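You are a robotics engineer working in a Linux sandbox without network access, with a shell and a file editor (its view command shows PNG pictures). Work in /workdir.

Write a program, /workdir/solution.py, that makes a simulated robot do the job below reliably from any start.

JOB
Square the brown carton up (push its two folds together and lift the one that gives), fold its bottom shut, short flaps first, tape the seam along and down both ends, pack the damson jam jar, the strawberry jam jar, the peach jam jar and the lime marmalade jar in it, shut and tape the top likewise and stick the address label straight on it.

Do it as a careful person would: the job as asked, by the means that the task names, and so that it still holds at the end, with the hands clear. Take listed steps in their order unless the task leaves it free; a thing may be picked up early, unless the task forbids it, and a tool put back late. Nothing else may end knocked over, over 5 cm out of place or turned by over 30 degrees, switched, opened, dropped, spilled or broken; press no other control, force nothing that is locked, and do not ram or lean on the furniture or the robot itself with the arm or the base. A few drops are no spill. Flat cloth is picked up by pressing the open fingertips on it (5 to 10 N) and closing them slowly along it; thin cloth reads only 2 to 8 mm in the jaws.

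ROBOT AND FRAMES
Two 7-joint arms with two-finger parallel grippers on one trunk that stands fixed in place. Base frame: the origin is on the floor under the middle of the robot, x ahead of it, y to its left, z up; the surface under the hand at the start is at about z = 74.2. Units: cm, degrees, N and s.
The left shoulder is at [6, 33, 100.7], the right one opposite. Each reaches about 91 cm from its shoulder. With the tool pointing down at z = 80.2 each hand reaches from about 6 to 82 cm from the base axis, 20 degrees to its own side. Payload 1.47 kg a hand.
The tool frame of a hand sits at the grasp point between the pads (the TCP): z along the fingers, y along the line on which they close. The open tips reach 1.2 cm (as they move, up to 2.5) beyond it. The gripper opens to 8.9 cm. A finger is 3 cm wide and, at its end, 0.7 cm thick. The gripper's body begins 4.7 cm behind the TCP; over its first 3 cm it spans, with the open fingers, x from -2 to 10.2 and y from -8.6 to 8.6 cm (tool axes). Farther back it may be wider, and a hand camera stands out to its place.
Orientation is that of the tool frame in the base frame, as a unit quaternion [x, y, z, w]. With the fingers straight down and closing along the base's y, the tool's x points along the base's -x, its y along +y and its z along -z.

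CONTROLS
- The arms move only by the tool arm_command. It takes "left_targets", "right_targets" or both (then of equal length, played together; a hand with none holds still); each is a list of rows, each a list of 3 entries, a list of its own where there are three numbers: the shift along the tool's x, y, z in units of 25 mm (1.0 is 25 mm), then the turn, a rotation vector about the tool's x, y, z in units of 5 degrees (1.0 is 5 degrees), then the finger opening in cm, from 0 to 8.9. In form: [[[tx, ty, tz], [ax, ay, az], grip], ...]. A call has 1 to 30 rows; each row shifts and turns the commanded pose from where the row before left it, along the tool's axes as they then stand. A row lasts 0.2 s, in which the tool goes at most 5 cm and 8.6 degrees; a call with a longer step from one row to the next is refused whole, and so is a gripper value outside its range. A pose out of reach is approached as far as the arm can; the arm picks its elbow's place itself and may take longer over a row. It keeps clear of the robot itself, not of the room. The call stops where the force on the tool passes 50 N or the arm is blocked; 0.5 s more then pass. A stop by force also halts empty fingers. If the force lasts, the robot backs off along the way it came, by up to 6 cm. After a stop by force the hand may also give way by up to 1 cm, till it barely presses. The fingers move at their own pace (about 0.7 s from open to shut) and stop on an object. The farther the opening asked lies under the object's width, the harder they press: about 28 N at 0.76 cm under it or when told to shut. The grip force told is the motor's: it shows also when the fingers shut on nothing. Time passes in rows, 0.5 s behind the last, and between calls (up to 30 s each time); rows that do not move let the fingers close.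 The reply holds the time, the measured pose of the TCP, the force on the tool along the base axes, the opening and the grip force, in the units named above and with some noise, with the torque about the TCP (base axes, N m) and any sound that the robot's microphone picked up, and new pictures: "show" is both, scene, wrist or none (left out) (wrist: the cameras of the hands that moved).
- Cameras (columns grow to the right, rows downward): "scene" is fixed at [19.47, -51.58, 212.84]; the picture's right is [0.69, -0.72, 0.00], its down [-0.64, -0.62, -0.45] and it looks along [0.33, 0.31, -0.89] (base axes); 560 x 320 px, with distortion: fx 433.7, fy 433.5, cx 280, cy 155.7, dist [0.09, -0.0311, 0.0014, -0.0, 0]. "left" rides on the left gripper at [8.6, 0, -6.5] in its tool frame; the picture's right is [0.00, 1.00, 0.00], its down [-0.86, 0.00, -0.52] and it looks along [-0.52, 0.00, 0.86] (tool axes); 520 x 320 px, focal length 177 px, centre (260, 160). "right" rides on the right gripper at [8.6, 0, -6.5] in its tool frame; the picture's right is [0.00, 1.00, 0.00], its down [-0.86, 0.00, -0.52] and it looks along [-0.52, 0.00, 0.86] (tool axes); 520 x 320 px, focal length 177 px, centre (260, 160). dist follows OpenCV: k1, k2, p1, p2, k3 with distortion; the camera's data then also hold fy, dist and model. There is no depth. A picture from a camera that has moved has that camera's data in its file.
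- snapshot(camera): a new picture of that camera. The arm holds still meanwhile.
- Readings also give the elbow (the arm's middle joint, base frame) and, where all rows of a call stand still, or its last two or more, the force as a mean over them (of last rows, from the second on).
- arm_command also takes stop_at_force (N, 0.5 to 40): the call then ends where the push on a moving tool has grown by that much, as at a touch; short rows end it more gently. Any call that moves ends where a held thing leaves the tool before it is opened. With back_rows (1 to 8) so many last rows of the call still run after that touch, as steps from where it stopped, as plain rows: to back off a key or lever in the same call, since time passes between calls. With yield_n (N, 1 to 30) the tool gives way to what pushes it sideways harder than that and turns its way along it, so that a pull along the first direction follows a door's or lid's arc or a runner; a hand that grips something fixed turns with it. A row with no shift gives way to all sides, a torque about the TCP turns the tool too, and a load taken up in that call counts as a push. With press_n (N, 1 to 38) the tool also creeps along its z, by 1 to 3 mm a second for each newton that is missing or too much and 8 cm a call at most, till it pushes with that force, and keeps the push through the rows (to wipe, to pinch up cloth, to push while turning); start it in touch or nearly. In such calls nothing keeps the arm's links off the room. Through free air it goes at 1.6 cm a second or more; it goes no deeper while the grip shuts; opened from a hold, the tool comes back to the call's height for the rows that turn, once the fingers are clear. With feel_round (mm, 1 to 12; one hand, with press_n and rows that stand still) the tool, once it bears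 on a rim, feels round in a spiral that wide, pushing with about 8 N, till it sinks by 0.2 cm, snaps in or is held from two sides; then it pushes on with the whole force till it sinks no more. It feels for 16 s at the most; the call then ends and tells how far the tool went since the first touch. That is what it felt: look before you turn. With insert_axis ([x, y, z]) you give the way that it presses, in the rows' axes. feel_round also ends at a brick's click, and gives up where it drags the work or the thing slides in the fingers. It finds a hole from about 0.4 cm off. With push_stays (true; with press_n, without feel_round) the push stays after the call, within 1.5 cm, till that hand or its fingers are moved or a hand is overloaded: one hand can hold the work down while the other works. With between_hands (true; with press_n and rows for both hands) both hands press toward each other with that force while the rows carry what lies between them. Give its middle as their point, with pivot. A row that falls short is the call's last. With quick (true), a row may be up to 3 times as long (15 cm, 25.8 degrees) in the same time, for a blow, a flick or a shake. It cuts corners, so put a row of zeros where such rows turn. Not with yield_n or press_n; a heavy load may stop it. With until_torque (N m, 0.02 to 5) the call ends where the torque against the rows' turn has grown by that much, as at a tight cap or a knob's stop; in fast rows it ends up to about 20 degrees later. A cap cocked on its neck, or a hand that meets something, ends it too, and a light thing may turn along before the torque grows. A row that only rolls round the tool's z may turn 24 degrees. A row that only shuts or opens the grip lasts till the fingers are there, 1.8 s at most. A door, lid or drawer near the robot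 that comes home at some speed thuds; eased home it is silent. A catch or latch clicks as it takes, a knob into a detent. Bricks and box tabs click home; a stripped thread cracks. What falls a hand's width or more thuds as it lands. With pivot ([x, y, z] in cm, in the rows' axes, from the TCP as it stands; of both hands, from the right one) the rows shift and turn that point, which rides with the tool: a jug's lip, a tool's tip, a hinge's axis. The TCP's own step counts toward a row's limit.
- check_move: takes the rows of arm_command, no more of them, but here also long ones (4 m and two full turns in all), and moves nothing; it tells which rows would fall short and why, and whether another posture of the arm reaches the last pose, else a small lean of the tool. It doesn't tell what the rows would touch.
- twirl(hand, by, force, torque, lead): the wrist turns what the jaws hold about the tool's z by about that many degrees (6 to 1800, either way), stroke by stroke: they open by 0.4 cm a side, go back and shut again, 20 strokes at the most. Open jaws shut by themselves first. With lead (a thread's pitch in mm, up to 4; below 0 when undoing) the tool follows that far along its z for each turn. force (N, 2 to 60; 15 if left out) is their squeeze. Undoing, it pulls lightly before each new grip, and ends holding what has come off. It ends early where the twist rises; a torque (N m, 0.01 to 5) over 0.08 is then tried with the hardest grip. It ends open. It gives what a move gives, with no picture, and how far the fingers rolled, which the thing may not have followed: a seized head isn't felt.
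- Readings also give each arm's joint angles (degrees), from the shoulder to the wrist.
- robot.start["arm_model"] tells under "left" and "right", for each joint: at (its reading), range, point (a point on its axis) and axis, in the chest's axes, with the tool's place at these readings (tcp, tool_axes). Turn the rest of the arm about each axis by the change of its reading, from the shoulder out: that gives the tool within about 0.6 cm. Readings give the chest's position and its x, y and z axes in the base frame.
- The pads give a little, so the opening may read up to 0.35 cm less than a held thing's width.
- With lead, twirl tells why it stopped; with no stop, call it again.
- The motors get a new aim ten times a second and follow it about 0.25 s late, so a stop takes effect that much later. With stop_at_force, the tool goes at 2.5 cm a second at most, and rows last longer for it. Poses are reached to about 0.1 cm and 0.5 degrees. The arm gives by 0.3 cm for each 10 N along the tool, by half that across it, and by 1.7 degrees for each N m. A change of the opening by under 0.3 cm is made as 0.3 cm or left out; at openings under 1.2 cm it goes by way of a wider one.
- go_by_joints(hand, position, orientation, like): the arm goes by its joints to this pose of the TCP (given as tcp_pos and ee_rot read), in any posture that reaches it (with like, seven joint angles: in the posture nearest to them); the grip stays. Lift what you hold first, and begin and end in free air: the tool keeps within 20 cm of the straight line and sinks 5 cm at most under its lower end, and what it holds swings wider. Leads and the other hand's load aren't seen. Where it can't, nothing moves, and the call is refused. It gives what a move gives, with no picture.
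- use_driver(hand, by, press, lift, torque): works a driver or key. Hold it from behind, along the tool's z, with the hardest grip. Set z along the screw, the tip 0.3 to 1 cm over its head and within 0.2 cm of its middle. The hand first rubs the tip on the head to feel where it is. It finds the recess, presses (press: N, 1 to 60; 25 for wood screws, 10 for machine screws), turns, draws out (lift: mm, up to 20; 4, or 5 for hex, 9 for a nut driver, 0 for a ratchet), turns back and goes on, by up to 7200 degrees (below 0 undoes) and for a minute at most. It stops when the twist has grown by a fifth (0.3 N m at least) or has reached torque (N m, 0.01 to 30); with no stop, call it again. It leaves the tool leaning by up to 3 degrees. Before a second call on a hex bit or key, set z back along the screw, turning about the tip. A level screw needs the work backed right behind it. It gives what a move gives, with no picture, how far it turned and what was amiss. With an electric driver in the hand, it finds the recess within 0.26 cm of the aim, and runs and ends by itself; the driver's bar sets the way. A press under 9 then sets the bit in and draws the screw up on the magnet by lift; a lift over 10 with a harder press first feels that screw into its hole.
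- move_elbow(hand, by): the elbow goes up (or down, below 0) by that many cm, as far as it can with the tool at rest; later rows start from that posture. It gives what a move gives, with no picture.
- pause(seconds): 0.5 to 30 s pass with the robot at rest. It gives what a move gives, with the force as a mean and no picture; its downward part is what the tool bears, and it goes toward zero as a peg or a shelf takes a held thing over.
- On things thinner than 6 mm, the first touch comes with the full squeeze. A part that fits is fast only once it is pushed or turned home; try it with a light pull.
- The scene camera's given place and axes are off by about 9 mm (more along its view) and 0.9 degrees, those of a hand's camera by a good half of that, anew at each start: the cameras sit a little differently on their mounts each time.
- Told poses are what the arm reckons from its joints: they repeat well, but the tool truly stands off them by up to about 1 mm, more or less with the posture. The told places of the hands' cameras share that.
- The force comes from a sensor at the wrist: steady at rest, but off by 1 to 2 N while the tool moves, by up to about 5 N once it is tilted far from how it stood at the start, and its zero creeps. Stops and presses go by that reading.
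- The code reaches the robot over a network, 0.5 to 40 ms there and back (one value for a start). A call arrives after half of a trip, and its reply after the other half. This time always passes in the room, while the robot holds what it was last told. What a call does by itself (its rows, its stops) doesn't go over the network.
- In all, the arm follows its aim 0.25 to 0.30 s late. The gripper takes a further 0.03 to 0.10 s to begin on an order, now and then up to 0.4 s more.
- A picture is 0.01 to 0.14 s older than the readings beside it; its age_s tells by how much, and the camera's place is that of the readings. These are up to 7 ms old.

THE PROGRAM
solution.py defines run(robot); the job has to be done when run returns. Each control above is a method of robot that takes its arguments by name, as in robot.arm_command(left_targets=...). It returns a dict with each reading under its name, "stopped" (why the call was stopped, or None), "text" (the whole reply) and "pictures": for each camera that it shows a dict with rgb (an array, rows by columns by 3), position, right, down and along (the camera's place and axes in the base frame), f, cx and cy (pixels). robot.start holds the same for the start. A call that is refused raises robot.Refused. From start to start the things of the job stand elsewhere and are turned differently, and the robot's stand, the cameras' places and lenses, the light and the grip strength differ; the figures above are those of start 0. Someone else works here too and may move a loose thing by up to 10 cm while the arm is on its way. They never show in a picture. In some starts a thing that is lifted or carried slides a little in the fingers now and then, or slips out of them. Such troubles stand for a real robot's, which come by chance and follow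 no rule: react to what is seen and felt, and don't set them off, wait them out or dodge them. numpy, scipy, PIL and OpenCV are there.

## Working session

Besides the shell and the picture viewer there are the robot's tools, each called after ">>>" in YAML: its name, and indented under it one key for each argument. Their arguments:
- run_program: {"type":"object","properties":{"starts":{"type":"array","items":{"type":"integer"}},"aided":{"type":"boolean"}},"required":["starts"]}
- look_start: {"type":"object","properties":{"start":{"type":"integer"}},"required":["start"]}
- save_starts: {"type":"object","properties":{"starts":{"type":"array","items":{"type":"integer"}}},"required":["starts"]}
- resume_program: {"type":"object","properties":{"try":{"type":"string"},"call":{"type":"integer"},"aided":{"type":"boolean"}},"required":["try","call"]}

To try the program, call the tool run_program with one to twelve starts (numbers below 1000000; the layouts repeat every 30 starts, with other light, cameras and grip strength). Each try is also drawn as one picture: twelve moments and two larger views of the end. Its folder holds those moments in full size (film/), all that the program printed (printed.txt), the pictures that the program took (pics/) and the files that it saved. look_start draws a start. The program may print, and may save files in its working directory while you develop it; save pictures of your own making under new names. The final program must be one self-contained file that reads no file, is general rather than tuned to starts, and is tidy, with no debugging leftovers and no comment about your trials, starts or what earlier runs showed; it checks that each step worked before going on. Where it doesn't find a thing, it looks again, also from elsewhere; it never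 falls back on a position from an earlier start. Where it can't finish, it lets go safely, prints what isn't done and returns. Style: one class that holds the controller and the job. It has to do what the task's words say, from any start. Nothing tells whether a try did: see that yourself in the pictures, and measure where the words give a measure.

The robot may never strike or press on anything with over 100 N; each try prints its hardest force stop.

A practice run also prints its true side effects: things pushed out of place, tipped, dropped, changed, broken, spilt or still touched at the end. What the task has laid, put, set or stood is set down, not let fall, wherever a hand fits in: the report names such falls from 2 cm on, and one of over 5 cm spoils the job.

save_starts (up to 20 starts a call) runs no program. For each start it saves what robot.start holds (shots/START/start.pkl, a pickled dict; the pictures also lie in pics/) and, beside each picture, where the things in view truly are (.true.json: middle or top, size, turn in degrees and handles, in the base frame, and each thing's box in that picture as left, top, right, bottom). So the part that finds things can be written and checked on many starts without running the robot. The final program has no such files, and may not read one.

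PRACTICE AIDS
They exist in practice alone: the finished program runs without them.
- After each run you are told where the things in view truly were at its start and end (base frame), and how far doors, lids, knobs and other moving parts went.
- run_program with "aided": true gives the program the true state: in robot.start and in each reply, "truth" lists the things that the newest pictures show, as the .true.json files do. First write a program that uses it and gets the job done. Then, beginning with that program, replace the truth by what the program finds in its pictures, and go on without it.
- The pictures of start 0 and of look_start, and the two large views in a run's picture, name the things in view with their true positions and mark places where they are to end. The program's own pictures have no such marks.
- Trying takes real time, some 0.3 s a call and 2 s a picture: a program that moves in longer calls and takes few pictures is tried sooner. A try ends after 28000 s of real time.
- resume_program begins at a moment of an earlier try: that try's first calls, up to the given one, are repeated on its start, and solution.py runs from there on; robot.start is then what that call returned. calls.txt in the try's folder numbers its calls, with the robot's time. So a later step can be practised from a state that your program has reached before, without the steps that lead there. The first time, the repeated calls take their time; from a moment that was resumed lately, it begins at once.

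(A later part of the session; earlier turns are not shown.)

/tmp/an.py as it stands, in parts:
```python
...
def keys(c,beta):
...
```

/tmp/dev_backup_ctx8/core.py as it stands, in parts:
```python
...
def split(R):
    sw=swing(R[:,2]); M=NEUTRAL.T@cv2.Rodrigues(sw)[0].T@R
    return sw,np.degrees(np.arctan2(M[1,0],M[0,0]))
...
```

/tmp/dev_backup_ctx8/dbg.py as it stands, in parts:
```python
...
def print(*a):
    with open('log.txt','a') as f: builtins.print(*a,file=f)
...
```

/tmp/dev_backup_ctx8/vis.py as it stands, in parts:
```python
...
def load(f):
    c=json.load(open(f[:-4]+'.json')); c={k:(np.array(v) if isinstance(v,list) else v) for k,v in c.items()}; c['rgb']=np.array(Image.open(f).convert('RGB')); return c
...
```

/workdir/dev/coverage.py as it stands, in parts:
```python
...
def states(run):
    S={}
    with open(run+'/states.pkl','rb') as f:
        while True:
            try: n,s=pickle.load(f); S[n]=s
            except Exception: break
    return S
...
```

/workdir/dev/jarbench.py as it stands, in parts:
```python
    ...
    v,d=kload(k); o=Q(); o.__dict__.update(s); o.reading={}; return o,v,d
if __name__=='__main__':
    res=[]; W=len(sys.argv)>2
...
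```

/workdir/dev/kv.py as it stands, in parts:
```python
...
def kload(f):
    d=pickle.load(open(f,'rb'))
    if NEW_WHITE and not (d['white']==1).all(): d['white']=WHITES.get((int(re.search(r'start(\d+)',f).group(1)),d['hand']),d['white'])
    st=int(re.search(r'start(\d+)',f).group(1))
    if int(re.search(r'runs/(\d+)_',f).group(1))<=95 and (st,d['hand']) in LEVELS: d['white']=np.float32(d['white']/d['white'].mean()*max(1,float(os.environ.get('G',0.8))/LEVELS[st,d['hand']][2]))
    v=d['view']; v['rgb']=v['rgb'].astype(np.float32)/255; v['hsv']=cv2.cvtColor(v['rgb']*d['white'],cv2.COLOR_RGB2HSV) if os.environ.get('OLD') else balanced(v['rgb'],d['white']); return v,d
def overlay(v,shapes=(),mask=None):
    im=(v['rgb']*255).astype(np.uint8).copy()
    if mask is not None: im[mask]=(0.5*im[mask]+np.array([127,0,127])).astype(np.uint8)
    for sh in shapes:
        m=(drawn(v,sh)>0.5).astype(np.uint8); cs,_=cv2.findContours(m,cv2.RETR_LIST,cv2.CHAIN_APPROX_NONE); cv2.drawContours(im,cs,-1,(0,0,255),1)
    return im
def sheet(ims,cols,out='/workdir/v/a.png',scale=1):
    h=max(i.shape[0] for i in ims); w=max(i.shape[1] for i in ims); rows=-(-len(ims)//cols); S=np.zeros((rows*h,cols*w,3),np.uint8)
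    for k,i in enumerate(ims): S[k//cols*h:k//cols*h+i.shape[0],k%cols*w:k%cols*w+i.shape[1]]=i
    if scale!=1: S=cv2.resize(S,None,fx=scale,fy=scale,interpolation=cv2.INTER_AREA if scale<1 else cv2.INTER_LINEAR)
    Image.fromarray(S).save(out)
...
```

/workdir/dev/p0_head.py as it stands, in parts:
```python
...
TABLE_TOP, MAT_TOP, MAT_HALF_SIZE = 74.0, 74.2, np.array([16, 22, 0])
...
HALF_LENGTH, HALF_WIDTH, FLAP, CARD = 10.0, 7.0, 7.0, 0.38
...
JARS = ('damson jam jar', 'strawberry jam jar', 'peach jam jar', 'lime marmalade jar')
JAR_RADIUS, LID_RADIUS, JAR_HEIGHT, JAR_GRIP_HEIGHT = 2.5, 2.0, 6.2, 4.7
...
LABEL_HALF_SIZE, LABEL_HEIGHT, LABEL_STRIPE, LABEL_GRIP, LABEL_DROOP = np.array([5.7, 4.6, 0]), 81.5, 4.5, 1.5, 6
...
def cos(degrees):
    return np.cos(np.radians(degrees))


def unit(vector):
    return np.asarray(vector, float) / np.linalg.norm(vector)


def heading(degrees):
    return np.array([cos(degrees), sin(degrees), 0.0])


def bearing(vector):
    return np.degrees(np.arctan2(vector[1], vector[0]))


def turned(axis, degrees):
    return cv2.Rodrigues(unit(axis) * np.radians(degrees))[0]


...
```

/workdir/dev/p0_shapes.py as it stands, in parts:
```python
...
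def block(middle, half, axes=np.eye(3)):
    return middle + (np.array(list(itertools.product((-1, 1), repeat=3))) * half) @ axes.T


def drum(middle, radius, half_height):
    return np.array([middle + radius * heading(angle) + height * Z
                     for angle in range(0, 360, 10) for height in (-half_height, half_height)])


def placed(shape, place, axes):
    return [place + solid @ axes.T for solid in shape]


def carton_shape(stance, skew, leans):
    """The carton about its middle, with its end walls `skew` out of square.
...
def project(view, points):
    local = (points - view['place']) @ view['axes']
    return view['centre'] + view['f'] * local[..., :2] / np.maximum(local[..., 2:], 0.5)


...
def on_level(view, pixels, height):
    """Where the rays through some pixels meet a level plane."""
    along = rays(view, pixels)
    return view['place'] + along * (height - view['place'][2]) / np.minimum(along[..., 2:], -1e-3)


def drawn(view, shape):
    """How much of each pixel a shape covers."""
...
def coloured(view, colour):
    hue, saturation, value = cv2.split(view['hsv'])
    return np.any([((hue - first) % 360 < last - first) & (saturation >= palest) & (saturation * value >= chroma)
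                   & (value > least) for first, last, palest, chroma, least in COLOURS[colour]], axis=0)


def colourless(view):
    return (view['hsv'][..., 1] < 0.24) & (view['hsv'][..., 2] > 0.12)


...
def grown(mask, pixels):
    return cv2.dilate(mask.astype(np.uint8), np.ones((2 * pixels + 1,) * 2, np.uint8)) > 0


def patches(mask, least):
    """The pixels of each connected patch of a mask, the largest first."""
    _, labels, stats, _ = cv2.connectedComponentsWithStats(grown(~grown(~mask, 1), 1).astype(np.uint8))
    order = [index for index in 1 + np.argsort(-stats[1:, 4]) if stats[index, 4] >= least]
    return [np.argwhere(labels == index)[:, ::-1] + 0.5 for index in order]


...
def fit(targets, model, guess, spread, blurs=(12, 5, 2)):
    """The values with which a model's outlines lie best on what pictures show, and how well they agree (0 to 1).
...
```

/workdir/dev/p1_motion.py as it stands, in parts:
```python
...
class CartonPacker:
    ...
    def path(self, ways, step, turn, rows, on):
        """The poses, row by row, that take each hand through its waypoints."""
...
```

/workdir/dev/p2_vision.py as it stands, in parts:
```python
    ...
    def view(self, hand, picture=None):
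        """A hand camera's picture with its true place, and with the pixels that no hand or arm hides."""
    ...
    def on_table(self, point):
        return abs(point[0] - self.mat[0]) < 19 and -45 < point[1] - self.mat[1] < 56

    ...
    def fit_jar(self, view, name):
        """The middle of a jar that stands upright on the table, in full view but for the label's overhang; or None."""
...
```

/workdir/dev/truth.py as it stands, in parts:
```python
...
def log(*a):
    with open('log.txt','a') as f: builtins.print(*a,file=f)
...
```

```bash
cd /workdir && cat dev/truth.py && cat > dev/lybench0.py <<'E'
exec(open('/workdir/dev/kv.py').read())
def items(glob_='/workdir/runs/115_*'):
    for run in sorted(glob.glob(glob_)):
        ks=sorted(glob.glob(run+'/k*.pkl'),key=lambda f:int(re.search(r'/k(\d+)',f).group(1))); laid={}
        for l in open(run+'/log.txt'):
            m=re.match(r'(\d+) LAID (.* jar) .* yaw (-?\d+)',l)
            if m: laid[m.group(2)]=float(m.group(3))
            m=re.match(r'(\d+) VIEW (\w+) (.*) (left|right)',l)
            if m:
                f=[k for k in ks if int(re.search(r'/k(\d+)',k).group(1))>int(m.group(1)) and m.group(4) in k[-10:]]
                if f: yield f[0],m.group(2),m.group(3),dict(laid)
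E
python3 - <<'E'
exec(open('/workdir/dev/lybench0.py').read())
its=list(items()); print(len(its))
v,d=kload(its[40][0]); print(d.keys()); print({k:x for k,x in d['truth'].items() if 'jar' in k} if isinstance(d['truth'],dict) else d['truth'][:3])
E
```

```text
import builtins, pickle
REFUSED_FREE=0
np.set_printoptions(precision=2,suppress=True,linewidth=200)
def log(*a):
    with open('log.txt','a') as f: builtins.print(*a,file=f)
def r1(v): return '['+','.join('%.1f'%x for x in v)+']'
class Dev(CartonPacker):
    ncall=0; verbose=True; shots=0
    def call(s,name,**kw):
        with open('states.pkl','ab') as f: pickle.dump((s.ncall,{k:v for k,v in s.__dict__.items() if k not in('robot','reading','overview','peek','heard')}),f)
        s.ncall+=1; before={h:(s.reading[h+'_joint angles'],s.aim[h]) for h in HANDS}; r=s.logged(name,kw)
        with open('calls.pkl','ab') as f: pickle.dump(dict(n=s.ncall,name=name,kw=kw,before=before,after={k:v for k,v in r.items() if k not in('pictures','truth')}),f)
        if (r['stopped'] and 'as was asked' not in r['stopped']) or 'out of reach' in r['text']:
            log('  !!',s.ncall,(r['stopped'] or '')[:110],[l[:210] for l in r['text'].split('\n') if 'out of reach' in l],[[int(x) for x in s.reading[h+'_joint angles']] for h in HANDS])
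            if s.strict and ('passed its limit' in (r['stopped'] or '') or 'blocked' in (r['stopped'] or '')): s.need(False,'hard stop')
        snd=[l for l in r['text'].split('\n') if 'ound' in l or 'heard' in l or 'microphone' in l]
        s.heard=s.heard+[l.replace('heard: ','') for l in snd]
        return r
    def logged(s,name,kw):
        try: return super().call(name,**kw)
        except Refusal as e: s.ncall-=REFUSED_FREE; log('  !!',s.ncall,name,e); raise
    def T(s):
        T=s.reading.get('truth',[]); T=T['things'] if isinstance(T,dict) else T
        return {t['name'].replace('brown carton ',''):t for t in T}
    def mark(s,tag,*values):
        if values: return log(s.ncall,tag,*[np.round(v,2) if v is not None and not isinstance(v,str) else v for v in values])
        B=np.array([s.u,s.v,Z]); out=[s.ncall,tag]
        if tag.startswith('roll'):
            p,R=s.pose('right'); a,A,_=s.aim['right']; o=s.at(0,0,LID)
            return log(*out,'at',r1((B@(p+R@s.roller-o))[::2]),'aim',r1((B@(a+A@s.roller-o))[::2]),'F'+r1(B@s.force('right')),'LF'+r1(B@s.force('left')),*s.noises())
        for h in HANDS:
            out+=[h[0].upper()+r1(B@(s.tips(h)-s.middle)),'F'+r1(B@s.force(h)),'w%.1f'%s.opening(h),str([int(x) for x in s.reading[h+'_joint angles']]).replace(' ','')]
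        if s.held==('right','tape gun') and s.roller is not None and s.opening('right')>1.5 and s.aim['right'][2]==0:
            p,R=s.pose('right'); out+=['roller'+r1(B@(p+R@s.roller-s.at(0,0,LID)))]
        if tag in('flat','lifted'): out+=['span %.2f'%np.linalg.norm(s.tips('left')-s.tips('right'))]
        log(*out,*s.noises())
        if s.verbose and tag in s.peek: s.state()
    heard=[]
    def noises(s): h,s.heard=s.heard,[]; return h
    peek=(); strict=True
    def state(s,cam='scene'):
        s.call('snapshot',camera=cam); T=s.T(); B=np.array([s.u,s.v,Z])
        nm=lambda n:''.join(w[:2] if w in('back','bottom') else w[0] for w in n.split() if w!='flap')
        log('     ',' '.join(f"{nm(n)}={t['now']}" for n,t in T.items() if 'now' in t),'|',*[nm(n)+r1(B@(np.array(t['centre'])-s.middle)) for n,t in T.items() if n.endswith(('wall','carton')) or ' jar' in n and np.linalg.norm(np.array(t['centre'])-s.middle)<12],T.get('inside',{}).get('yaw'))
    def view(s,hand,picture=None):
        v=super().view(hand,picture)
        pickle.dump(dict(view={**v,'rgb':(v['rgb']*255).astype(np.uint8),'hsv':None},white=s.white[hand],truth=s.T(),hand=hand,pose=s.pose(hand),box=(s.middle,s.u,s.stance,s.leans),gun=s.gun,mat=s.mat),open('k%03d_%s.pkl'%(s.ncall,hand),'wb')); return v
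    def fit_carton(s,view,stance,any_flaps):
        r=super().fit_carton(view,stance,any_flaps)
        if any_flaps: s.call('snapshot',camera='scene'); log('      flaps',' '.join(f"{n}={t['now']}" for n,t in s.T().items() if 'now' in t and 'flap' in n))
        T=s.T()
        if r[0]>GOOD_FIT and 'left wall' in T and 'right wall' in T and s.stance!='flat':
            l,q=np.array(T['left wall']['centre']),np.array(T['right wall']['centre']); log('      true',r1((l+q)/2),'%.1f'%((bearing(q-l)+180)%180-180),'wall',T['left wall'].get('now'))
        return r

def resumed(robot):
    import base64; b=Dev(robot); b.__dict__.update(pickle.loads(base64.b64decode(STATE))); return b
def guarded(b,job):
    try: job()
    except Trouble as e: log('GAVE UP',repr(e))
    b.state()
271
dict_keys(['view', 'white', 'truth', 'hand', 'pose', 'box', 'gun', 'mat'])
{'damson jam jar': {'name': 'damson jam jar', 'centre': [59.7, -2.8, 76.5], 'size': [5.0, 5.0, 6.2], 'yaw': 117.0, 'tilt': 97, 'foot_top_z': [72.8, 80.2]}, 'strawberry jam jar': {'name': 'strawberry jam jar', 'centre': [59.4, 18.4, 76.5], 'size': [5.0, 5.0, 6.2], 'yaw': 178.0, 'tilt': 97, 'foot_top_z': [72.8, 80.2]}, 'peach jam jar': {'name': 'peach jam jar', 'centre': [75.4, 18.8, 76.5], 'size': [5.0, 5.0, 6.2], 'yaw': 43.0, 'tilt': 90, 'foot_top_z': [73.7, 79.3]}, 'lime marmalade jar': {'name': 'lime marmalade jar', 'centre': [58.7, 8.0, 77.1], 'size': [5.0, 5.0, 6.2], 'yaw': 109.0, 'tilt': 0, 'foot_top_z': [74.0, 80.2]}}
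```

```bash
cd /workdir && python3 - <<'E'
exec(open('/workdir/dev/lybench0.py').read())
ims=[]
for f,kind,name,laid in items():
    if kind!='top': continue
    v,d=kload(f); t=d['truth'].get(name)
    if not t or t['tilt']<30: continue
    c=project(v,np.array(t['centre'])); im=(v['rgb']*255).astype(np.uint8)
    m=(coloured(v,name)&(v['hsv'][...,2]>0.25))
    im2=im.copy(); im2[m]=(0.4*im[m]+np.array([0,150,150])).astype(np.uint8)
    crop=lambda im:cv2.resize(cv2.getRectSubPix(im,(70,70),tuple(map(float,c))),(130,130),interpolation=cv2.INTER_CUBIC)
    ims.append(np.hstack([crop(im),crop(im2)]))
print(len(ims)); sheet(ims,6)
E
```

```text
40
```

View /workdir/v/a.png

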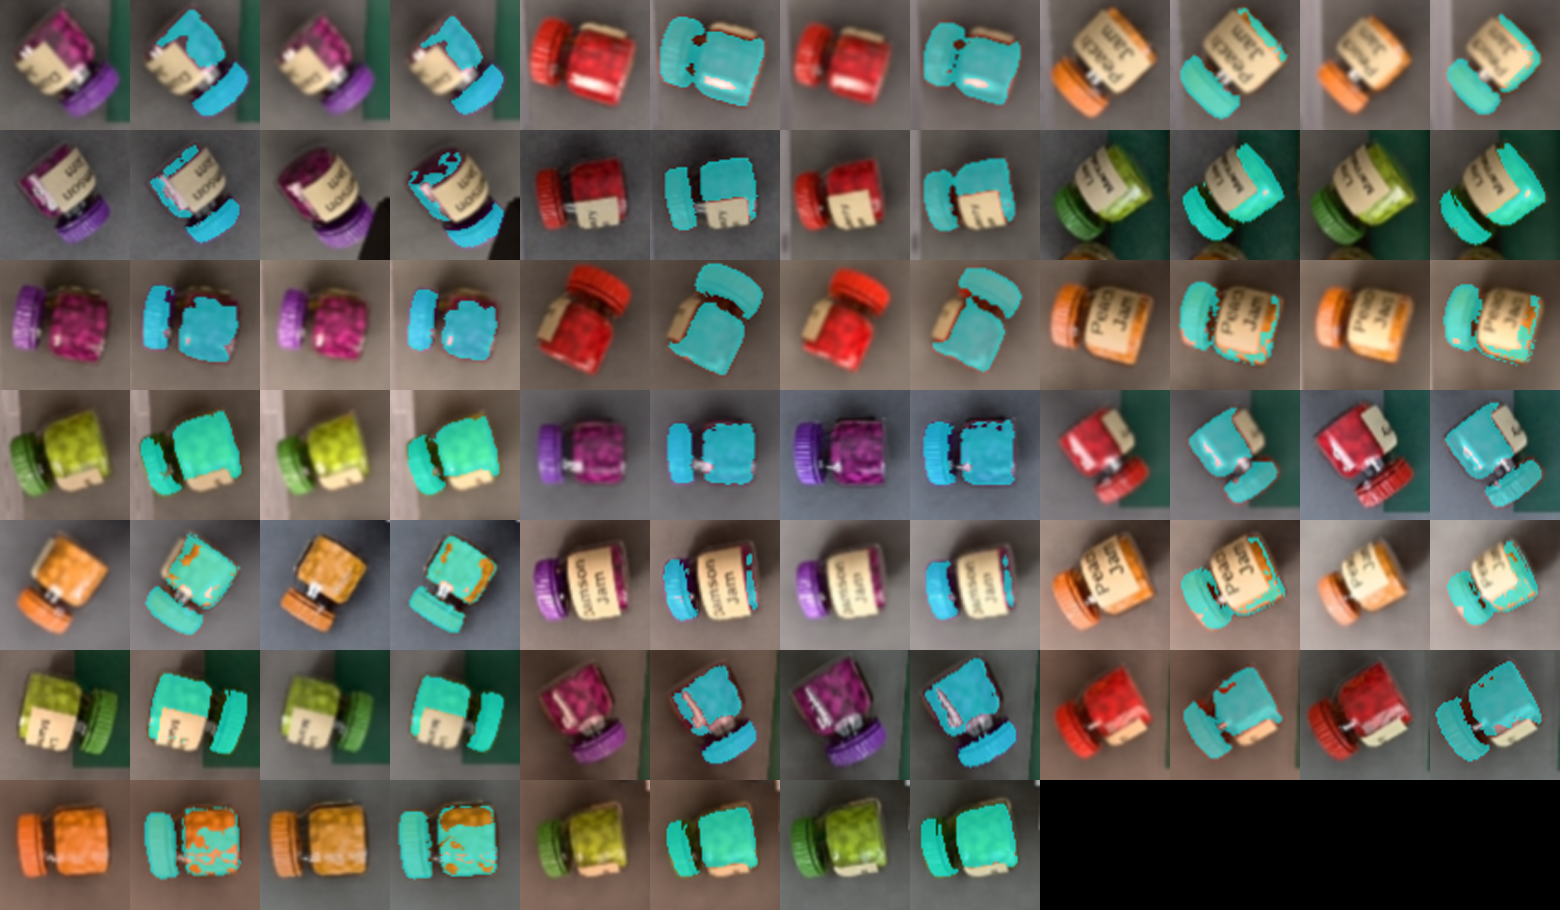

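```bash
cd /workdir && mkdir -p dev/v112 && cp dev/p[0-9]_*.py dev/v112/ && grep -h -B3 "jar slipped" runs/*/log.txt | cut -c1-170 | grep -v "^--" | grep -v "fit \|lid " | tail -50; nproc
```

```text
322 jar gripped L[-50.9,25.8,30.6] F[-0.2,0.4,0.3] w6.0 [-7,-29,1,119,0,90,-6] R[-19.8,17.2,-1.9] F[0.2,-0.2,0.3] w4.7 [29,53,17,67,-16,61,8] roller[-13.7,28.9,-19.4]
  !! 323 stopped in row 4 (right hand): the held thing left the tool; the commanded pose is now the measured one [] [[-7, -29, 1, 119, 0, 90, -6], [29, 48, 18, 60, -14, 7
GAVE UP Slipped('the lime marmalade jar slipped out of the fingers')
300 jar gripped L[-50.6,29.5,30.7] F[-0.2,0.5,0.1] w6.1 [-6,-29,0,119,0,90,-5] R[-16.7,19.1,-2.8] F[-0.2,-0.0,0.5] w5.0 [25,49,17,75,-15,56,7]
  !! 301 stopped in row 4 (right hand): the held thing left the tool; the commanded pose is now the measured one [] [[-6, -29, 0, 119, 0, 90, -5], [25, 43, 18, 70, -13, 6
301 TROUBLE the peach jam jar slipped out of the fingers L[-50.6,29.5,30.7] F[-0.2,0.2,0.1] w6.1 [-6,-29,0,119,0,90,-5] R[-16.7,19.1,6.5] F[0.1,-0.1,0.2] w0.8 [25,43,18,7
279 jar gripped L[-63.5,24.1,30.5] F[-0.2,0.1,-1.4] w3.0 [-8,-29,1,118,1,90,-6] R[-18.7,12.4,-2.7] F[-0.3,-0.6,0.7] w5.0 [9,33,21,111,-52,27,72]
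  !! 280 stopped in row 4 (right hand): the held thing left the tool; the commanded pose is now the measured one [] [[-8, -29, 1, 118, 1, 90, -6], [4, 22, 28, 111, -39, 3
280 TROUBLE the strawberry jam jar slipped out of the fingers L[-63.5,24.1,30.5] F[-0.2,-0.2,-1.6] w3.0 [-8,-29,1,118,1,90,-6] R[-18.7,12.5,6.7] F[-0.5,-0.4,0.7] w0.0 [4,
317 jar gripped L[-43.6,28.4,30.6] F[0.1,0.3,0.6] w6.1 [-8,-29,1,118,1,90,-6] R[-18.6,21.0,-2.6] F[0.3,1.0,-0.2] w4.9 [31,42,14,96,-22,21,15]
  !! 318 stopped in row 4 (right hand): the held thing left the tool; the commanded pose is now the measured one [] [[-8, -29, 1, 118, 1, 90, -6], [28, 33, 19, 95, -18, 3
318 TROUBLE the strawberry jam jar slipped out of the fingers L[-43.6,28.4,30.6] F[0.2,0.2,0.6] w6.1 [-8,-29,1,118,1,90,-6] R[-18.6,21.1,6.8] F[0.0,0.1,-0.3] w0.4 [28,33,
381 jar gripped L[-43.8,28.3,30.7] F[-0.1,0.3,0.4] w6.2 [-8,-29,2,119,1,89,-6] R[-14.7,19.2,-2.8] F[0.1,-0.4,-0.1] w5.0 [30,56,19,63,-18,62,-21]
  !! 382 stopped in row 4 (right hand): the held thing left the tool; the commanded pose is now the measured one [] [[-8, -29, 2, 119, 1, 89, -6], [30, 50, 20, 58, -16, 7
382 TROUBLE the peach jam jar slipped out of the fingers L[-43.8,28.3,30.7] F[-0.1,0.4,0.3] w6.2 [-8,-29,2,119,1,89,-6] R[-14.7,19.2,6.4] F[-0.2,-0.8,-0.5] w0.0 [30,50,20
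335 jar gripped L[-36.7,27.0,-2.7] F[-0.9,-0.1,2.4] w5.0 [0,12,10,134,-4,32,3] R[-1.5,-23.2,33.6] F[-0.5,0.3,0.2] w8.9 [-4,-13,0,102,0,90,-4]
  !! 336 stopped in row 4 (left hand): the held thing left the tool; the commanded pose is now the measured one [] [[-1, 0, 11, 131, 0, 48, 0], [-4, -13, 0, 102, 0, 90, -
337 TROUBLE the peach jam jar slipped out of the fingers L[-36.7,27.0,6.6] F[-0.5,-0.2,-0.5] w0.0 [-1,0,11,131,0,48,0] R[-1.5,-23.2,33.6] F[-0.4,0.6,0.5] w8.9 [-4,-13,0,1
413 jar gripped L[-63.8,23.3,30.7] F[0.4,0.4,0.0] w6.2 [-7,-29,1,118,0,90,-6] R[-23.7,15.6,-2.8] F[0.2,-0.3,0.4] w5.0 [21,45,15,83,-13,53,7]
  !! 414 stopped in row 4 (right hand): the held thing left the tool; the commanded pose is now the measured one [] [[-7, -29, 1, 118, 0, 90, -6], [20, 38, 16, 78, -11, 6
415 TROUBLE the lime marmalade jar slipped out of the fingers L[-63.8,23.3,30.7] F[0.3,0.3,0.1] w6.2 [-7,-29,1,118,0,90,-6] R[-23.7,15.5,6.4] F[0.4,-0.3,0.3] w0.0 [20,38,
580 jar gripped L[-67.5,22.5,30.6] F[-0.0,0.4,-1.4] w6.1 [-4,-29,0,118,0,90,-4] R[-14.1,16.5,-2.7] F[-0.4,-2.2,1.1] w5.0 [13,50,11,73,-10,57,5]
  !! 581 stopped in row 4 (right hand): the held thing left the tool; the commanded pose is now the measured one [] [[-4, -29, 0, 118, 0, 90, -4], [13, 43, 12, 68, -8, 68
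581 TROUBLE the lime marmalade jar slipped out of the fingers L[-67.5,22.5,30.6] F[0.2,0.4,-1.3] w6.1 [-4,-29,0,118,0,90,-4] R[-14.2,16.6,6.4] F[-0.3,-1.3,-1.2] w0.3 [13,
315 jar gripped L[-61.0,25.8,31.5] F[0.5,0.2,-0.3] w8.9 [-7,-29,1,119,0,89,-6] R[-33.6,15.4,-2.5] F[0.3,0.4,-0.1] w5.0 [19,32,24,115,-52,20,56]
  !! 317 stopped in row 4 (right hand): the held thing left the tool; the commanded pose is now the measured one [] [[-7, -29, 1, 119, 0, 89, -6], [6, 12, 41, 110, -22, 4
317 TROUBLE the damson jam jar slipped out of the fingers L[-61.0,25.8,31.5] F[0.5,0.7,-0.6] w8.9 [-7,-29,1,119,0,89,-6] R[-33.5,15.4,16.4] F[0.6,-0.2,-0.6] w0.0 [6,12,41
323 jar gripped L[-59.6,28.1,31.5] F[-0.1,-0.3,-0.1] w8.8 [-8,-28,0,118,0,90,-8] R[-29.6,15.2,-2.5] F[0.5,0.1,3.4] w5.0 [22,29,18,121,-7,10,-13]
  !! 324 stopped in row 4 (right hand): the held thing left the tool; the commanded pose is now the measured one [] [[-8, -28, 0, 118, 0, 90, -8], [16, 17, 25, 119, -1, 2
325 TROUBLE the damson jam jar slipped out of the fingers L[-59.6,28.1,31.5] F[0.1,-0.4,-0.2] w8.8 [-8,-28,0,118,0,90,-8] R[-29.6,15.2,6.8] F[0.7,0.4,0.8] w0.0 [16,17,25,
339 jar gripped L[-54.1,29.8,31.5] F[0.2,-0.4,-0.3] w8.9 [-7,-29,0,118,0,90,-7] R[-29.9,9.5,-2.8] F[-0.1,-0.7,2.0] w4.9 [10,34,38,110,-29,45,19]
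  !! 340 stopped in row 4 (right hand): the held thing left the tool; the commanded pose is now the measured one [] [[-7, -29, 0, 118, 0, 90, -7], [5, 25, 45, 107, -21, 5
340 TROUBLE the peach jam jar slipped out of the fingers L[-54.1,29.8,31.5] F[0.1,-0.4,-0.5] w8.9 [-7,-29,0,118,0,90,-7] R[-30.0,9.5,6.4] F[-0.3,-0.3,-0.3] w0.0 [5,25,45,
401 jar gripped L[-54.1,32.3,30.6] F[0.7,0.8,-0.6] w6.1 [-6,-27,-6,117,-3,89,-11] R[-26.4,15.1,-2.9] F[-1.1,0.4,0.6] w5.0 [21,45,31,88,-27,53,15]
  !! 402 stopped in row 4 (right hand): the held thing left the tool; the commanded pose is now the measured one [] [[-6, -27, -6, 117, -3, 89, -11], [20, 38, 33, 84, -22
402 TROUBLE the peach jam jar slipped out of the fingers L[-54.1,32.3,30.6] F[0.2,0.8,-0.4] w6.1 [-6,-27,-6,117,-3,89,-11] R[-26.4,15.1,6.4] F[-0.3,-0.1,0.3] w0.0 [20,38,
436 jar gripped L[-19.5,23.1,-2.7] F[0.1,0.5,-0.2] w5.0 [9,25,9,125,-15,10,11] R[0.1,-24.0,33.5] F[-0.6,0.3,0.7] w8.8 [-5,-13,0,102,0,90,-4]
  !! 437 stopped in row 4 (left hand): the held thing left the tool; the commanded pose is now the measured one [] [[4, 13, 15, 123, -7, 23, 5], [-5, -13, 0, 102, 0, 90, 
437 TROUBLE the lime marmalade jar slipped out of the fingers L[-19.5,23.0,6.6] F[0.8,0.5,-0.9] w0.8 [4,13,15,123,-7,23,5] R[0.1,-24.0,33.5] F[-0.5,0.2,0.6] w8.8 [-5,-13,
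359 jar gripped L[-54.9,26.9,31.6] F[0.3,-0.0,0.5] w8.9 [-7,-29,1,119,0,90,-5] R[-22.0,13.7,-2.7] F[0.1,0.1,0.2] w5.0 [15,31,20,118,-35,12,26]
  !! 360 stopped in row 4 (right hand): the held thing left the tool; the commanded pose is now the measured one [] [[-7, -29, 1, 119, 0, 90, -6], [6, 20, 31, 118, -23, 2
360 TROUBLE the strawberry jam jar slipped out of the fingers L[-54.9,26.9,31.6] F[0.3,-0.3,0.5] w8.9 [-7,-29,1,119,0,90,-6] R[-21.9,13.7,6.2] F[0.0,0.3,0.3] w0.0 [6,20,3
2
```

```bash
cd /workdir && cat > dev/lybench.py <<'E'
exec(open('/workdir/dev/lybench0.py').read())
from multiprocessing import Pool
def fit_fallen(self, view, name):
    def outline(values):
        place, axes = np.r_[values[:2], TABLE_TOP + JAR_RADIUS], turned(Z, values[2]) @ turned(Y, 94)
        lid, body = (drawn(view, [part]) for part in placed([drum(2.6 * Z, LID_RADIUS, 0.5), drum(-1.15 * Z, 2.25, 1.85)], place, axes))
        return [np.maximum(lid * (0.6 + 0.4 * seen) , body)]
    seen = coloured(view, name) & (view['hsv'][..., 2] > 0.2)
    filled = seen | coloured(view, 'card')
    found=[]
    for patch in patches(seen & view['clear'], 40)[:6]:
        guess = on_level(view, patch, TABLE_TOP + JAR_RADIUS).mean(0)
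        at_carton = all(abs([self.u, self.v] @ (guess - self.middle)) < [HALF_LENGTH + 2, HALF_WIDTH + 2])
        if self.on_table(guess) and not at_carton and not (self.gun and np.linalg.norm(guess - self.gun[0]) < 16):
            for yaw in range(0,360,60):
                values, agreement = fit([(filled, view['clear'])], outline, np.r_[guess[:2]-1*heading(yaw)[:2], yaw], [3, 3, 60], (5, 2))
                found.append((agreement, values))
    return max(found, key=lambda one: one[0], default=(0, None))
def one(it):
    f,kind,name,laid=it; v,d=kload(f); o=Off(d); o.label=None; out=[]
    import time
    for n in (JARS if name=='all' else [name]):
        t=d['truth'].get(n); t0=time.time(); a,val=fit_fallen(o,v,n)
        out.append((f,kind,n,t,a,val,laid.get(n),time.time()-t0))
    return out
if __name__=='__main__':
    its=[i for i in items() if i[1] in sys.argv[1].split(',')]
    R=[r for rs in Pool().map(one,its) for r in rs]; ims=[]
    for lying in (1,0):
        rs=[r for r in R if r[3] and (r[3]['tilt']>30)==lying]
        print('lying' if lying else 'upright',len(rs),np.sort([r[4] for r in rs]), 'time %.1f'%np.mean([r[7] for r in rs]))
        if lying:
            print(' pos',np.array([np.linalg.norm(r[5][:2]-r[3]['centre'][:2]) if r[5] is not None else 9 for r in rs]))
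            print(' yaw',[int((r[5][2]-r[6]+180)%360-180) if r[5] is not None else None for r in rs])
            for f,kind,n,t,a,val,_,_ in rs:
                v,d=kload(f); c=project(v,np.array(t['centre']))
                sh=[] if val is None else [[p] for p in placed([drum(2.6 * Z, LID_RADIUS, 0.5), drum(-1.15 * Z, 2.25, 1.85)],np.r_[val[:2],76.5],turned(Z,val[2])@turned(Y,94))]
                im=cv2.resize(cv2.getRectSubPix(overlay(v,sh),(70,70),tuple(map(float,c))),(130,130),interpolation=cv2.INTER_CUBIC); cv2.putText(im,'%.2f'%a,(2,14),0,0.5,(255,255,0),1); ims.append(im)
    sheet(ims,12)
E
python3 dev/lybench.py top
```

```text
lying 40 [0.69 0.71 0.73 0.73 0.75 0.76 0.77 0.77 0.78 0.79 0.79 0.79 0.8  0.8  0.8  0.81 0.81 0.82 0.83 0.83 0.83 0.83 0.83 0.84 0.84 0.84 0.85 0.85 0.85 0.85 0.86 0.86 0.86 0.86 0.86 0.87 0.87 0.88 0.88
 0.88] time 2.5
 pos [0.2  0.3  0.21 0.09 0.11 0.13 0.2  0.72 0.08 0.37 0.13 0.21 0.15 0.21 0.14 0.21 0.16 0.06 0.11 0.24 0.07 0.01 0.03 0.07 0.16 0.11 0.07 0.17 0.08 0.14 0.03 0.08 0.03 0.28 0.05 0.19 0.16 0.17 0.12
 0.17]
 yaw [1, 2, -1, 0, 0, 0, 0, 7, -1, -2, 5, 4, -1, 0, -4, -2, 0, 1, 2, 0, -3, -3, 0, -1, 0, -3, 0, -2, 0, -3, 0, 0, -1, 0, 3, 1, -1, 0, 4, 2]
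upright 48 [0.62 0.64 0.64 0.64 0.64 0.64 0.64 0.64 0.64 0.64 0.64 0.64 0.64 0.65 0.65 0.65 0.65 0.65 0.65 0.65 0.65 0.65 0.65 0.65 0.65 0.65 0.65 0.65 0.65 0.65 0.65 0.66 0.66 0.66 0.66 0.66 0.66 0.66 0.67
 0.67 0.7  0.76 0.79 0.79 0.82 0.88 0.89 0.94] time 1.6
```

View /workdir/v/a.png

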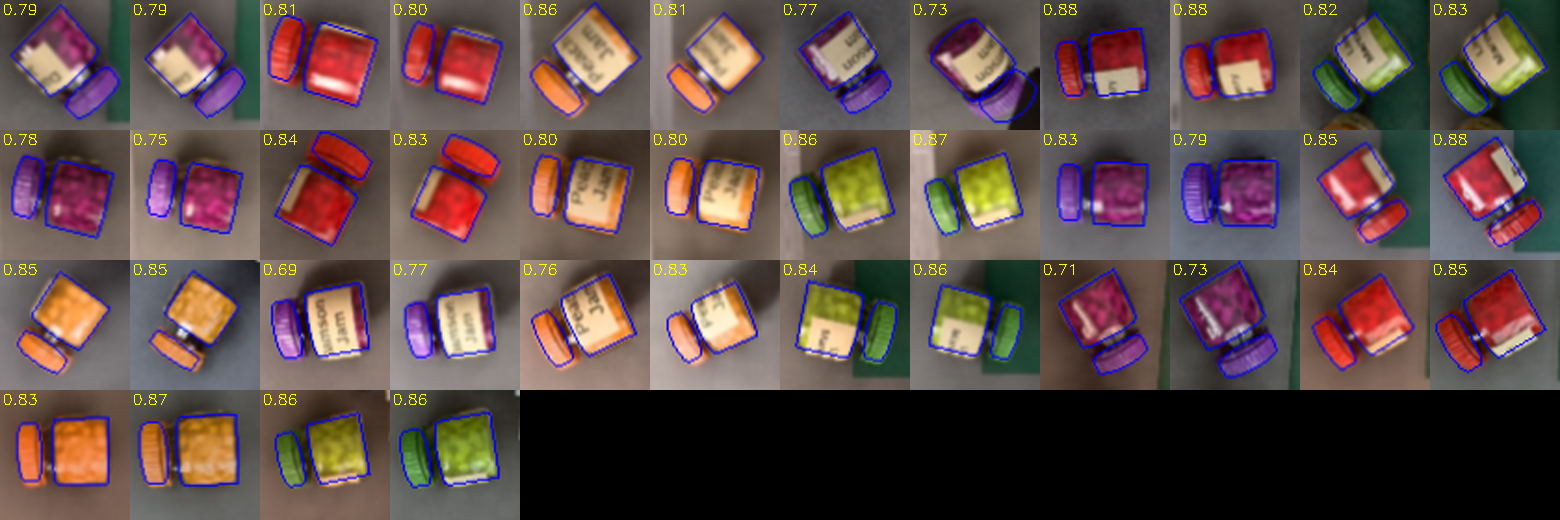

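```bash
cd /workdir && python3 - <<'E'
s=open('dev/lybench.py').read()
a=s.index('def fit_fallen'); b=s.index('def one')
s=s[:a]+'''PARTS=[drum(2.5 * Z, LID_RADIUS + 0.1, 0.6), drum(-1.1 * Z, 2.3, 1.85)]
def fit_fallen(self, view, name):
    def parts(values):
        return placed(PARTS, np.r_[values[:2], TABLE_TOP + JAR_RADIUS], turned(Z, values[2]) @ turned(Y, 94))
    seen = coloured(view, name)
    filled = binary_fill_holes(seen | coloured(view, 'card')) if os.environ.get('F') else seen | coloured(view, 'card')
    found=[]
    for patch in patches(seen & view['clear'], 40)[:6]:
        guess = on_level(view, patch, TABLE_TOP + JAR_RADIUS).mean(0)
        at_carton = all(abs([self.u, self.v] @ (guess - self.middle)) < [HALF_LENGTH + 2, HALF_WIDTH + 2])
        if self.on_table(guess) and not at_carton and not (self.gun and np.linalg.norm(guess - self.gun[0]) < 16):
            for yaw in range(0,360,60):
                values, agreement = fit([(filled, view['clear'])], lambda values: [drawn(view, parts(values))], np.r_[guess[:2]-1*heading(yaw)[:2], yaw], [3, 3, 60], (5, 2))
                lid = drawn(view, parts(values)[:1])
                found.append((agreement * (lid * seen).sum() / (lid.sum() + 1), values))
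    return max(found, key=lambda one: one[0], default=(0, None))
'''+s[b:]
s=s.replace("placed([drum(2.6 * Z, LID_RADIUS, 0.5), drum(-1.15 * Z, 2.25, 1.85)],","placed(PARTS,")
s=s.replace("            for f,kind,n,t,a,val,_,_ in rs:","        if 1:\n            for f,kind,n,t,a,val,_,_ in sorted(rs,key=lambda r:r[4]*(1 if lying else -1))[:12]:")
s=s.replace("c=project(v,np.array(t['centre']))","c=project(v,np.array(t['centre']) if val is None else np.r_[val[:2],76.5])")
open('dev/lybench.py','w').write(s)
E
python3 dev/lybench.py top; cp v/a.png v/a1.png;  python3 dev/lybench.py search,near
```

```text
lying 40 [0.58 0.6  0.61 0.61 0.63 0.65 0.65 0.66 0.69 0.7  0.7  0.71 0.72 0.72 0.74 0.74 0.74 0.75 0.76 0.77 0.78 0.79 0.79 0.79 0.79 0.8  0.8  0.8  0.8  0.81 0.81 0.81 0.84 0.84 0.85 0.85 0.88 0.89 0.9
 0.9 ] time 1.3
 pos [0.19 0.28 0.2  0.06 0.12 0.15 0.19 0.37 0.07 0.29 0.1  0.2  0.15 0.21 0.08 0.17 0.09 0.12 0.09 0.26 0.07 0.02 0.02 0.06 0.16 0.07 0.02 0.16 0.09 0.07 0.03 0.07 0.01 0.3  0.03 0.15 0.16 0.16 0.15
 0.17]
 yaw [0, 2, 0, 0, 2, 0, 0, -171, -1, -1, 4, 5, -1, 1, -3, -3, -1, 0, 2, 0, -3, -2, -1, -1, 0, -1, -2, -1, 1, 1, 1, 0, -1, -1, 1, 0, 1, 1, 3, 2]
upright 48 [0.05 0.06 0.07 0.07 0.07 0.08 0.08 0.09 0.1  0.1  0.1  0.1  0.11 0.11 0.11 0.11 0.12 0.12 0.12 0.12 0.12 0.13 0.14 0.14 0.15 0.15 0.16 0.17 0.19 0.19 0.2  0.22 0.22 0.22 0.23 0.31 0.34 0.35 0.36
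 0.42 0.45 0.48 0.55 0.61 0.64 0.75 0.82 0.94] time 0.8
lying 100 [0.33 0.37 0.39 0.4  0.43 0.43 0.51 0.52 0.54 0.54 0.56 0.58 0.58 0.58 0.58 0.59 0.59 0.61 0.62 0.62 0.62 0.63 0.63 0.64 0.64 0.64 0.65 0.66 0.66 0.68 0.68 0.68 0.68 0.68 0.68 0.7  0.71 0.71 0.71
 0.72 0.72 0.72 0.72 0.73 0.73 0.73 0.74 0.75 0.75 0.75 0.76 0.76 0.76 0.76 0.76 0.76 0.77 0.77 0.77 0.77 0.78 0.78 0.78 0.78 0.78 0.78 0.79 0.79 0.79 0.8  0.8  0.8  0.8  0.81 0.81 0.82 0.82 0.83
 0.84 0.84 0.85 0.85 0.85 0.85 0.85 0.85 0.85 0.86 0.86 0.86 0.87 0.87 0.88 0.89 0.89 0.89 0.89 0.89 0.89 0.91] time 1.2
 pos [ 0.32 26.5   0.11  0.22  0.36  0.38  0.47  0.34  0.21  0.27  0.36  0.37  0.38  0.46  0.59  0.11  0.12  3.38  0.1   0.4   5.1   0.18  0.24  1.66  0.39  0.24  0.23  0.21  0.45  4.19  0.3   0.05  0.15
  0.18  0.34  0.12  0.14  0.21  0.26  0.18  0.27  0.14  0.14  0.5   0.3   0.47  0.33  0.12  0.19  0.37  0.1   0.17  0.29  0.08  0.13  0.2   0.17  0.45  0.24  0.03  0.15  0.08  0.22  0.1   0.2   0.19
  0.14  0.2   0.15  0.19  0.27  0.24  0.26  0.64  0.07  0.16  0.01  0.31  0.34  0.07  0.15  0.2   0.01  0.04  0.11  0.21  0.02  0.06  0.09  0.15  0.18  0.13  0.07  0.06  0.06  0.16  0.23  0.07  0.15
  0.2 ]
 yaw [0, -160, 2, -2, 0, -7, 3, 0, 12, 0, 1, 0, 1, 0, -15, 0, -4, -139, -2, -1, -28, 0, -4, -6, -7, -176, 7, 0, -1, -130, 0, -4, -3, 2, 0, -2, 1, 2, -3, -1, -1, 7, 3, 172, 1, -169, -2, -4, 4, -152, -4, 0, 0, -4, -1, 5, -2, -2, 4, -4, 0, -3, -6, 1, 2, 6, 4, 4, 0, -2, 2, 9, -4, 161, -179, 5, 5, 14, -2, 3, 0, 3, -2, 4, 1, 1, 0, 2, -2, 0, -1, 7, -178, 1, 1, -166, 179, 4, 0, 9]
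upright 40 [0.15 0.15 0.21 0.33 0.43 0.48 0.54 0.55 0.56 0.57 0.58 0.58 0.61 0.63 0.64 0.65 0.66 0.66 0.67 0.67 0.68 0.68 0.68 0.69 0.7  0.71 0.71 0.72 0.73 0.74 0.75 0.75 0.75 0.76 0.76 0.76 0.77 0.78 0.84
 0.88] time 0.8
```

View /workdir/v/a1.png

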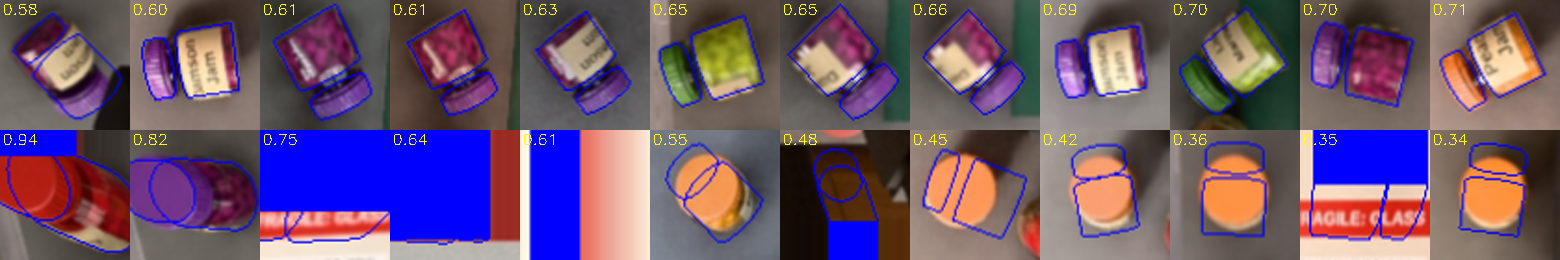

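View /workdir/v/a.png

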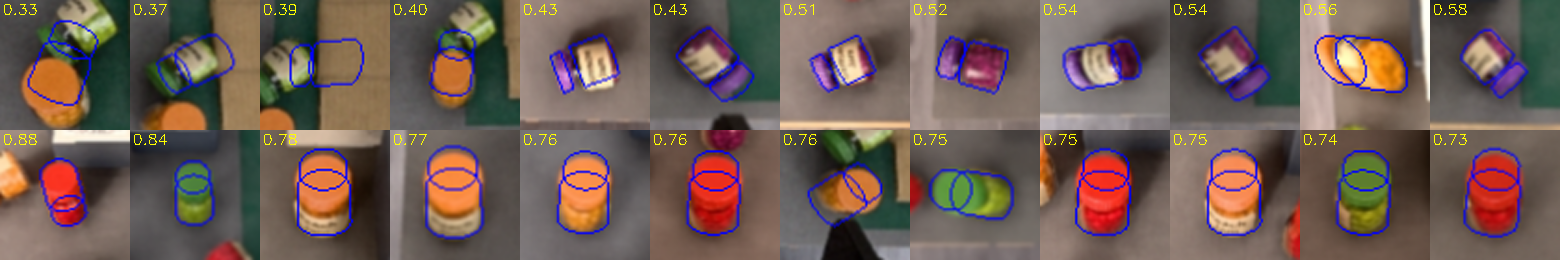

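```bash
cd /workdir && python3 - <<'E'
s=open('dev/lybench.py').read()
a=s.index('PARTS='); b=s.index('if __name__')
s=s[:a]+'''PARTS=[drum(2.5 * Z, LID_RADIUS, 0.6), drum(-1.1 * Z, 2.25, 1.85)]
def fit_fallen(self, view, name):
    def parts(values):
        return placed(PARTS, np.r_[values[:2], TABLE_TOP + JAR_RADIUS], turned(Z, values[2]) @ turned(Y, 94))
    seen = coloured(view, name)
    filled = seen | coloured(view, 'card') | (~colourless(view) & ~coloured(view,'mat') & (view['hsv'][...,2]>0.12))
    others = placed(carton_shape(self.stance, 0, self.leans), self.middle, turned(Z, bearing(self.u)))
    others += [drum(p, JAR_RADIUS, JAR_HEIGHT / 2) for n,p in self.jars.items() if n != name]
    if self.label: others += [block(self.label[0], LABEL_HALF_SIZE + 0.2, turned(Z, self.label[1]))]
    counts = view['clear'] & ~grown(drawn(view, others) > 0, 2)
    found=[]
    for patch in patches(seen & counts, 40)[:6]:
        guess = on_level(view, patch, TABLE_TOP + JAR_RADIUS).mean(0)
        if self.on_table(guess) and not (self.gun and np.linalg.norm(guess - self.gun[0]) < 16):
            for yaw in range(0,360,60):
                values, agreement = fit([(filled, counts)], lambda values: [drawn(view, parts(values))], np.r_[guess[:2]-1*heading(yaw)[:2], yaw], [3, 3, 60], (5, 2))
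                lid = drawn(view, parts(values)[:1])
                found.append((agreement * (lid * seen * counts).sum() / (lid.sum() + 1), values))
    return max(found, key=lambda one: one[0], default=(0, None))
def state(f):
    n=int(re.search(r'/k(\\d+)',f).group(1)); fh=open(os.path.dirname(f)+'/states.pkl','rb')
    while 1:
        k,st=pickle.load(fh)
        if k>=n-1: return st
def one(it):
    f,kind,name,laid=it; v,d=kload(f); o=Off(); o.__dict__.update(state(f)); out=[]
    o.jars={n:np.array(t['centre']) for n,t in d['truth'].items() if n in JARS}
    o.mark=lambda tag,val,a:setattr(o,'up',a)
    import time
    for n in (JARS if name=='all' else [name]):
        t=d['truth'].get(n); t0=time.time(); a,val=fit_fallen(o,v,n); t1=time.time(); o.fit_jar(v,n)
        if t and kind=='top' and unit(v['place']-t['centre'])[2]<cos(20): continue
        out.append((f,kind,n,t,a,val,laid.get(n),t1-t0,o.up))
    return out
'''+s[b:]
s=s.replace("for f,kind,n,t,a,val,_,_ in","for f,kind,n,t,a,val,*_ in").replace("        if lying:\n","        print(' upright fit',np.array([r[8] for r in sorted(rs,key=lambda r:r[4])]))\n        if lying:\n")
open('dev/lybench.py','w').write(s)
E
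python3 dev/lybench.py top; cp v/a.png v/a1.png;  python3 dev/lybench.py search | head -9
```

```text
lying 40 [0.58 0.61 0.63 0.64 0.65 0.68 0.69 0.69 0.7  0.7  0.7  0.7  0.71 0.71 0.71 0.71 0.72 0.73 0.73 0.74 0.74 0.78 0.78 0.79 0.79 0.79 0.79 0.8  0.8  0.8  0.81 0.81 0.81 0.82 0.82 0.83 0.83 0.84 0.84
 0.85] time 1.0
 upright fit [0.35 0.23 0.78 0.49 0.47 0.45 0.62 0.38 0.64 0.55 0.54 0.4  0.78 0.48 0.79 0.77 0.76 0.47 0.46 0.67 0.73 0.64 0.47 0.73 0.48 0.49 0.51 0.49 0.52 0.67 0.68 0.66 0.51 0.68 0.53 0.52 0.51 0.37 0.77
 0.61]
 pos [0.22 0.3  0.21 0.08 0.13 0.13 0.16 0.24 0.04 0.3  0.14 0.17 0.14 0.19 0.14 0.18 0.42 0.4  0.15 0.13 0.09 0.04 0.02 0.08 0.13 0.07 0.65 0.15 0.26 0.08 0.08 0.02 0.05 0.31 0.06 0.22 0.18 0.26 0.36
 0.46]
 yaw [1, 2, 1, 1, 0, 0, 0, -178, -2, -1, 2, 3, 2, 4, -2, -2, 7, 1, 7, 4, -1, -2, -1, -2, 0, -1, 13, 2, 1, 1, 0, 1, 0, 0, 2, 0, 2, 1, 8, 7]
upright 46 [0.06 0.07 0.08 0.08 0.08 0.09 0.1  0.1  0.11 0.11 0.11 0.11 0.11 0.11 0.12 0.12 0.13 0.13 0.13 0.13 0.13 0.14 0.14 0.15 0.15 0.15 0.15 0.16 0.16 0.18 0.18 0.19 0.19 0.2  0.2  0.23 0.23 0.23 0.24
 0.35 0.41 0.42 0.56 0.56 0.64 0.65] time 0.6
 upright fit [0.93 0.96 0.9  0.9  0.93 0.96 0.89 0.93 0.93 0.92 0.91 0.93 0.88 0.87 0.9  0.86 0.9  0.91 0.86 0.94 0.9  0.92 0.87 0.86 0.92 0.93 0.89 0.87 0.86 0.9  0.85 0.91 0.81 0.83 0.91 0.8  0.78 0.91 0.83
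 0.81 0.88 0.87 0.88 0.87 0.81 0.83]
lying 80 [0.5  0.51 0.58 0.58 0.58 0.6  0.6  0.6  0.61 0.63 0.63 0.64 0.65 0.66 0.68 0.68 0.68 0.69 0.69 0.7  0.71 0.71 0.71 0.71 0.72 0.72 0.72 0.73 0.73 0.73 0.73 0.73 0.73 0.73 0.74 0.74 0.74 0.74 0.74
 0.75 0.75 0.75 0.76 0.76 0.76 0.76 0.76 0.77 0.77 0.77 0.78 0.79 0.8  0.8  0.8  0.8  0.8  0.81 0.81 0.81 0.82 0.82 0.82 0.82 0.82 0.82 0.83 0.83 0.84 0.84 0.85 0.85 0.85 0.86 0.86 0.87 0.87 0.88
 0.89 0.9 ] time 0.8
 upright fit [0.26 0.62 0.68 0.39 0.42 0.53 0.38 0.62 0.   0.41 0.66 0.66 0.58 0.56 0.58 0.66 0.65 0.69 0.53 0.57 0.4  0.68 0.   0.62 0.77 0.58 0.63 0.59 0.54 0.83 0.72 0.7  0.62 0.54 0.53 0.63 0.47 0.42 0.49
 0.63 0.59 0.44 0.65 0.52 0.44 0.6  0.7  0.82 0.77 0.49 0.58 0.   0.58 0.75 0.53 0.68 0.46 0.49 0.61 0.62 0.87 0.55 0.48 0.64 0.66 0.84 0.37 0.6  0.42 0.71 0.52 0.53 0.73 0.62 0.71 0.64 0.62 0.67
 0.43 0.79]
 pos [0.26 0.42 0.39 0.15 0.34 0.29 0.3  0.33 0.39 0.37 0.45 0.76 0.05 0.43 0.15 0.18 0.27 0.06 0.2  0.25 0.23 0.15 0.45 0.18 0.27 0.17 0.14 0.19 0.27 0.18 0.19 0.12 0.27 0.51 0.47 0.57 0.22 0.12 0.45
 0.29 0.1  0.11 0.09 0.05 0.22 0.14 0.13 0.11 0.06 0.21 0.13 0.21 0.28 0.32 0.19 0.63 0.47 0.23 0.15 0.11 0.03 0.14 0.43 0.01 0.2  0.21 0.04 0.07 0.25 0.45 0.17 0.19 0.05 0.11 0.1  0.23 0.19 0.03
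 0.23 0.35]
```

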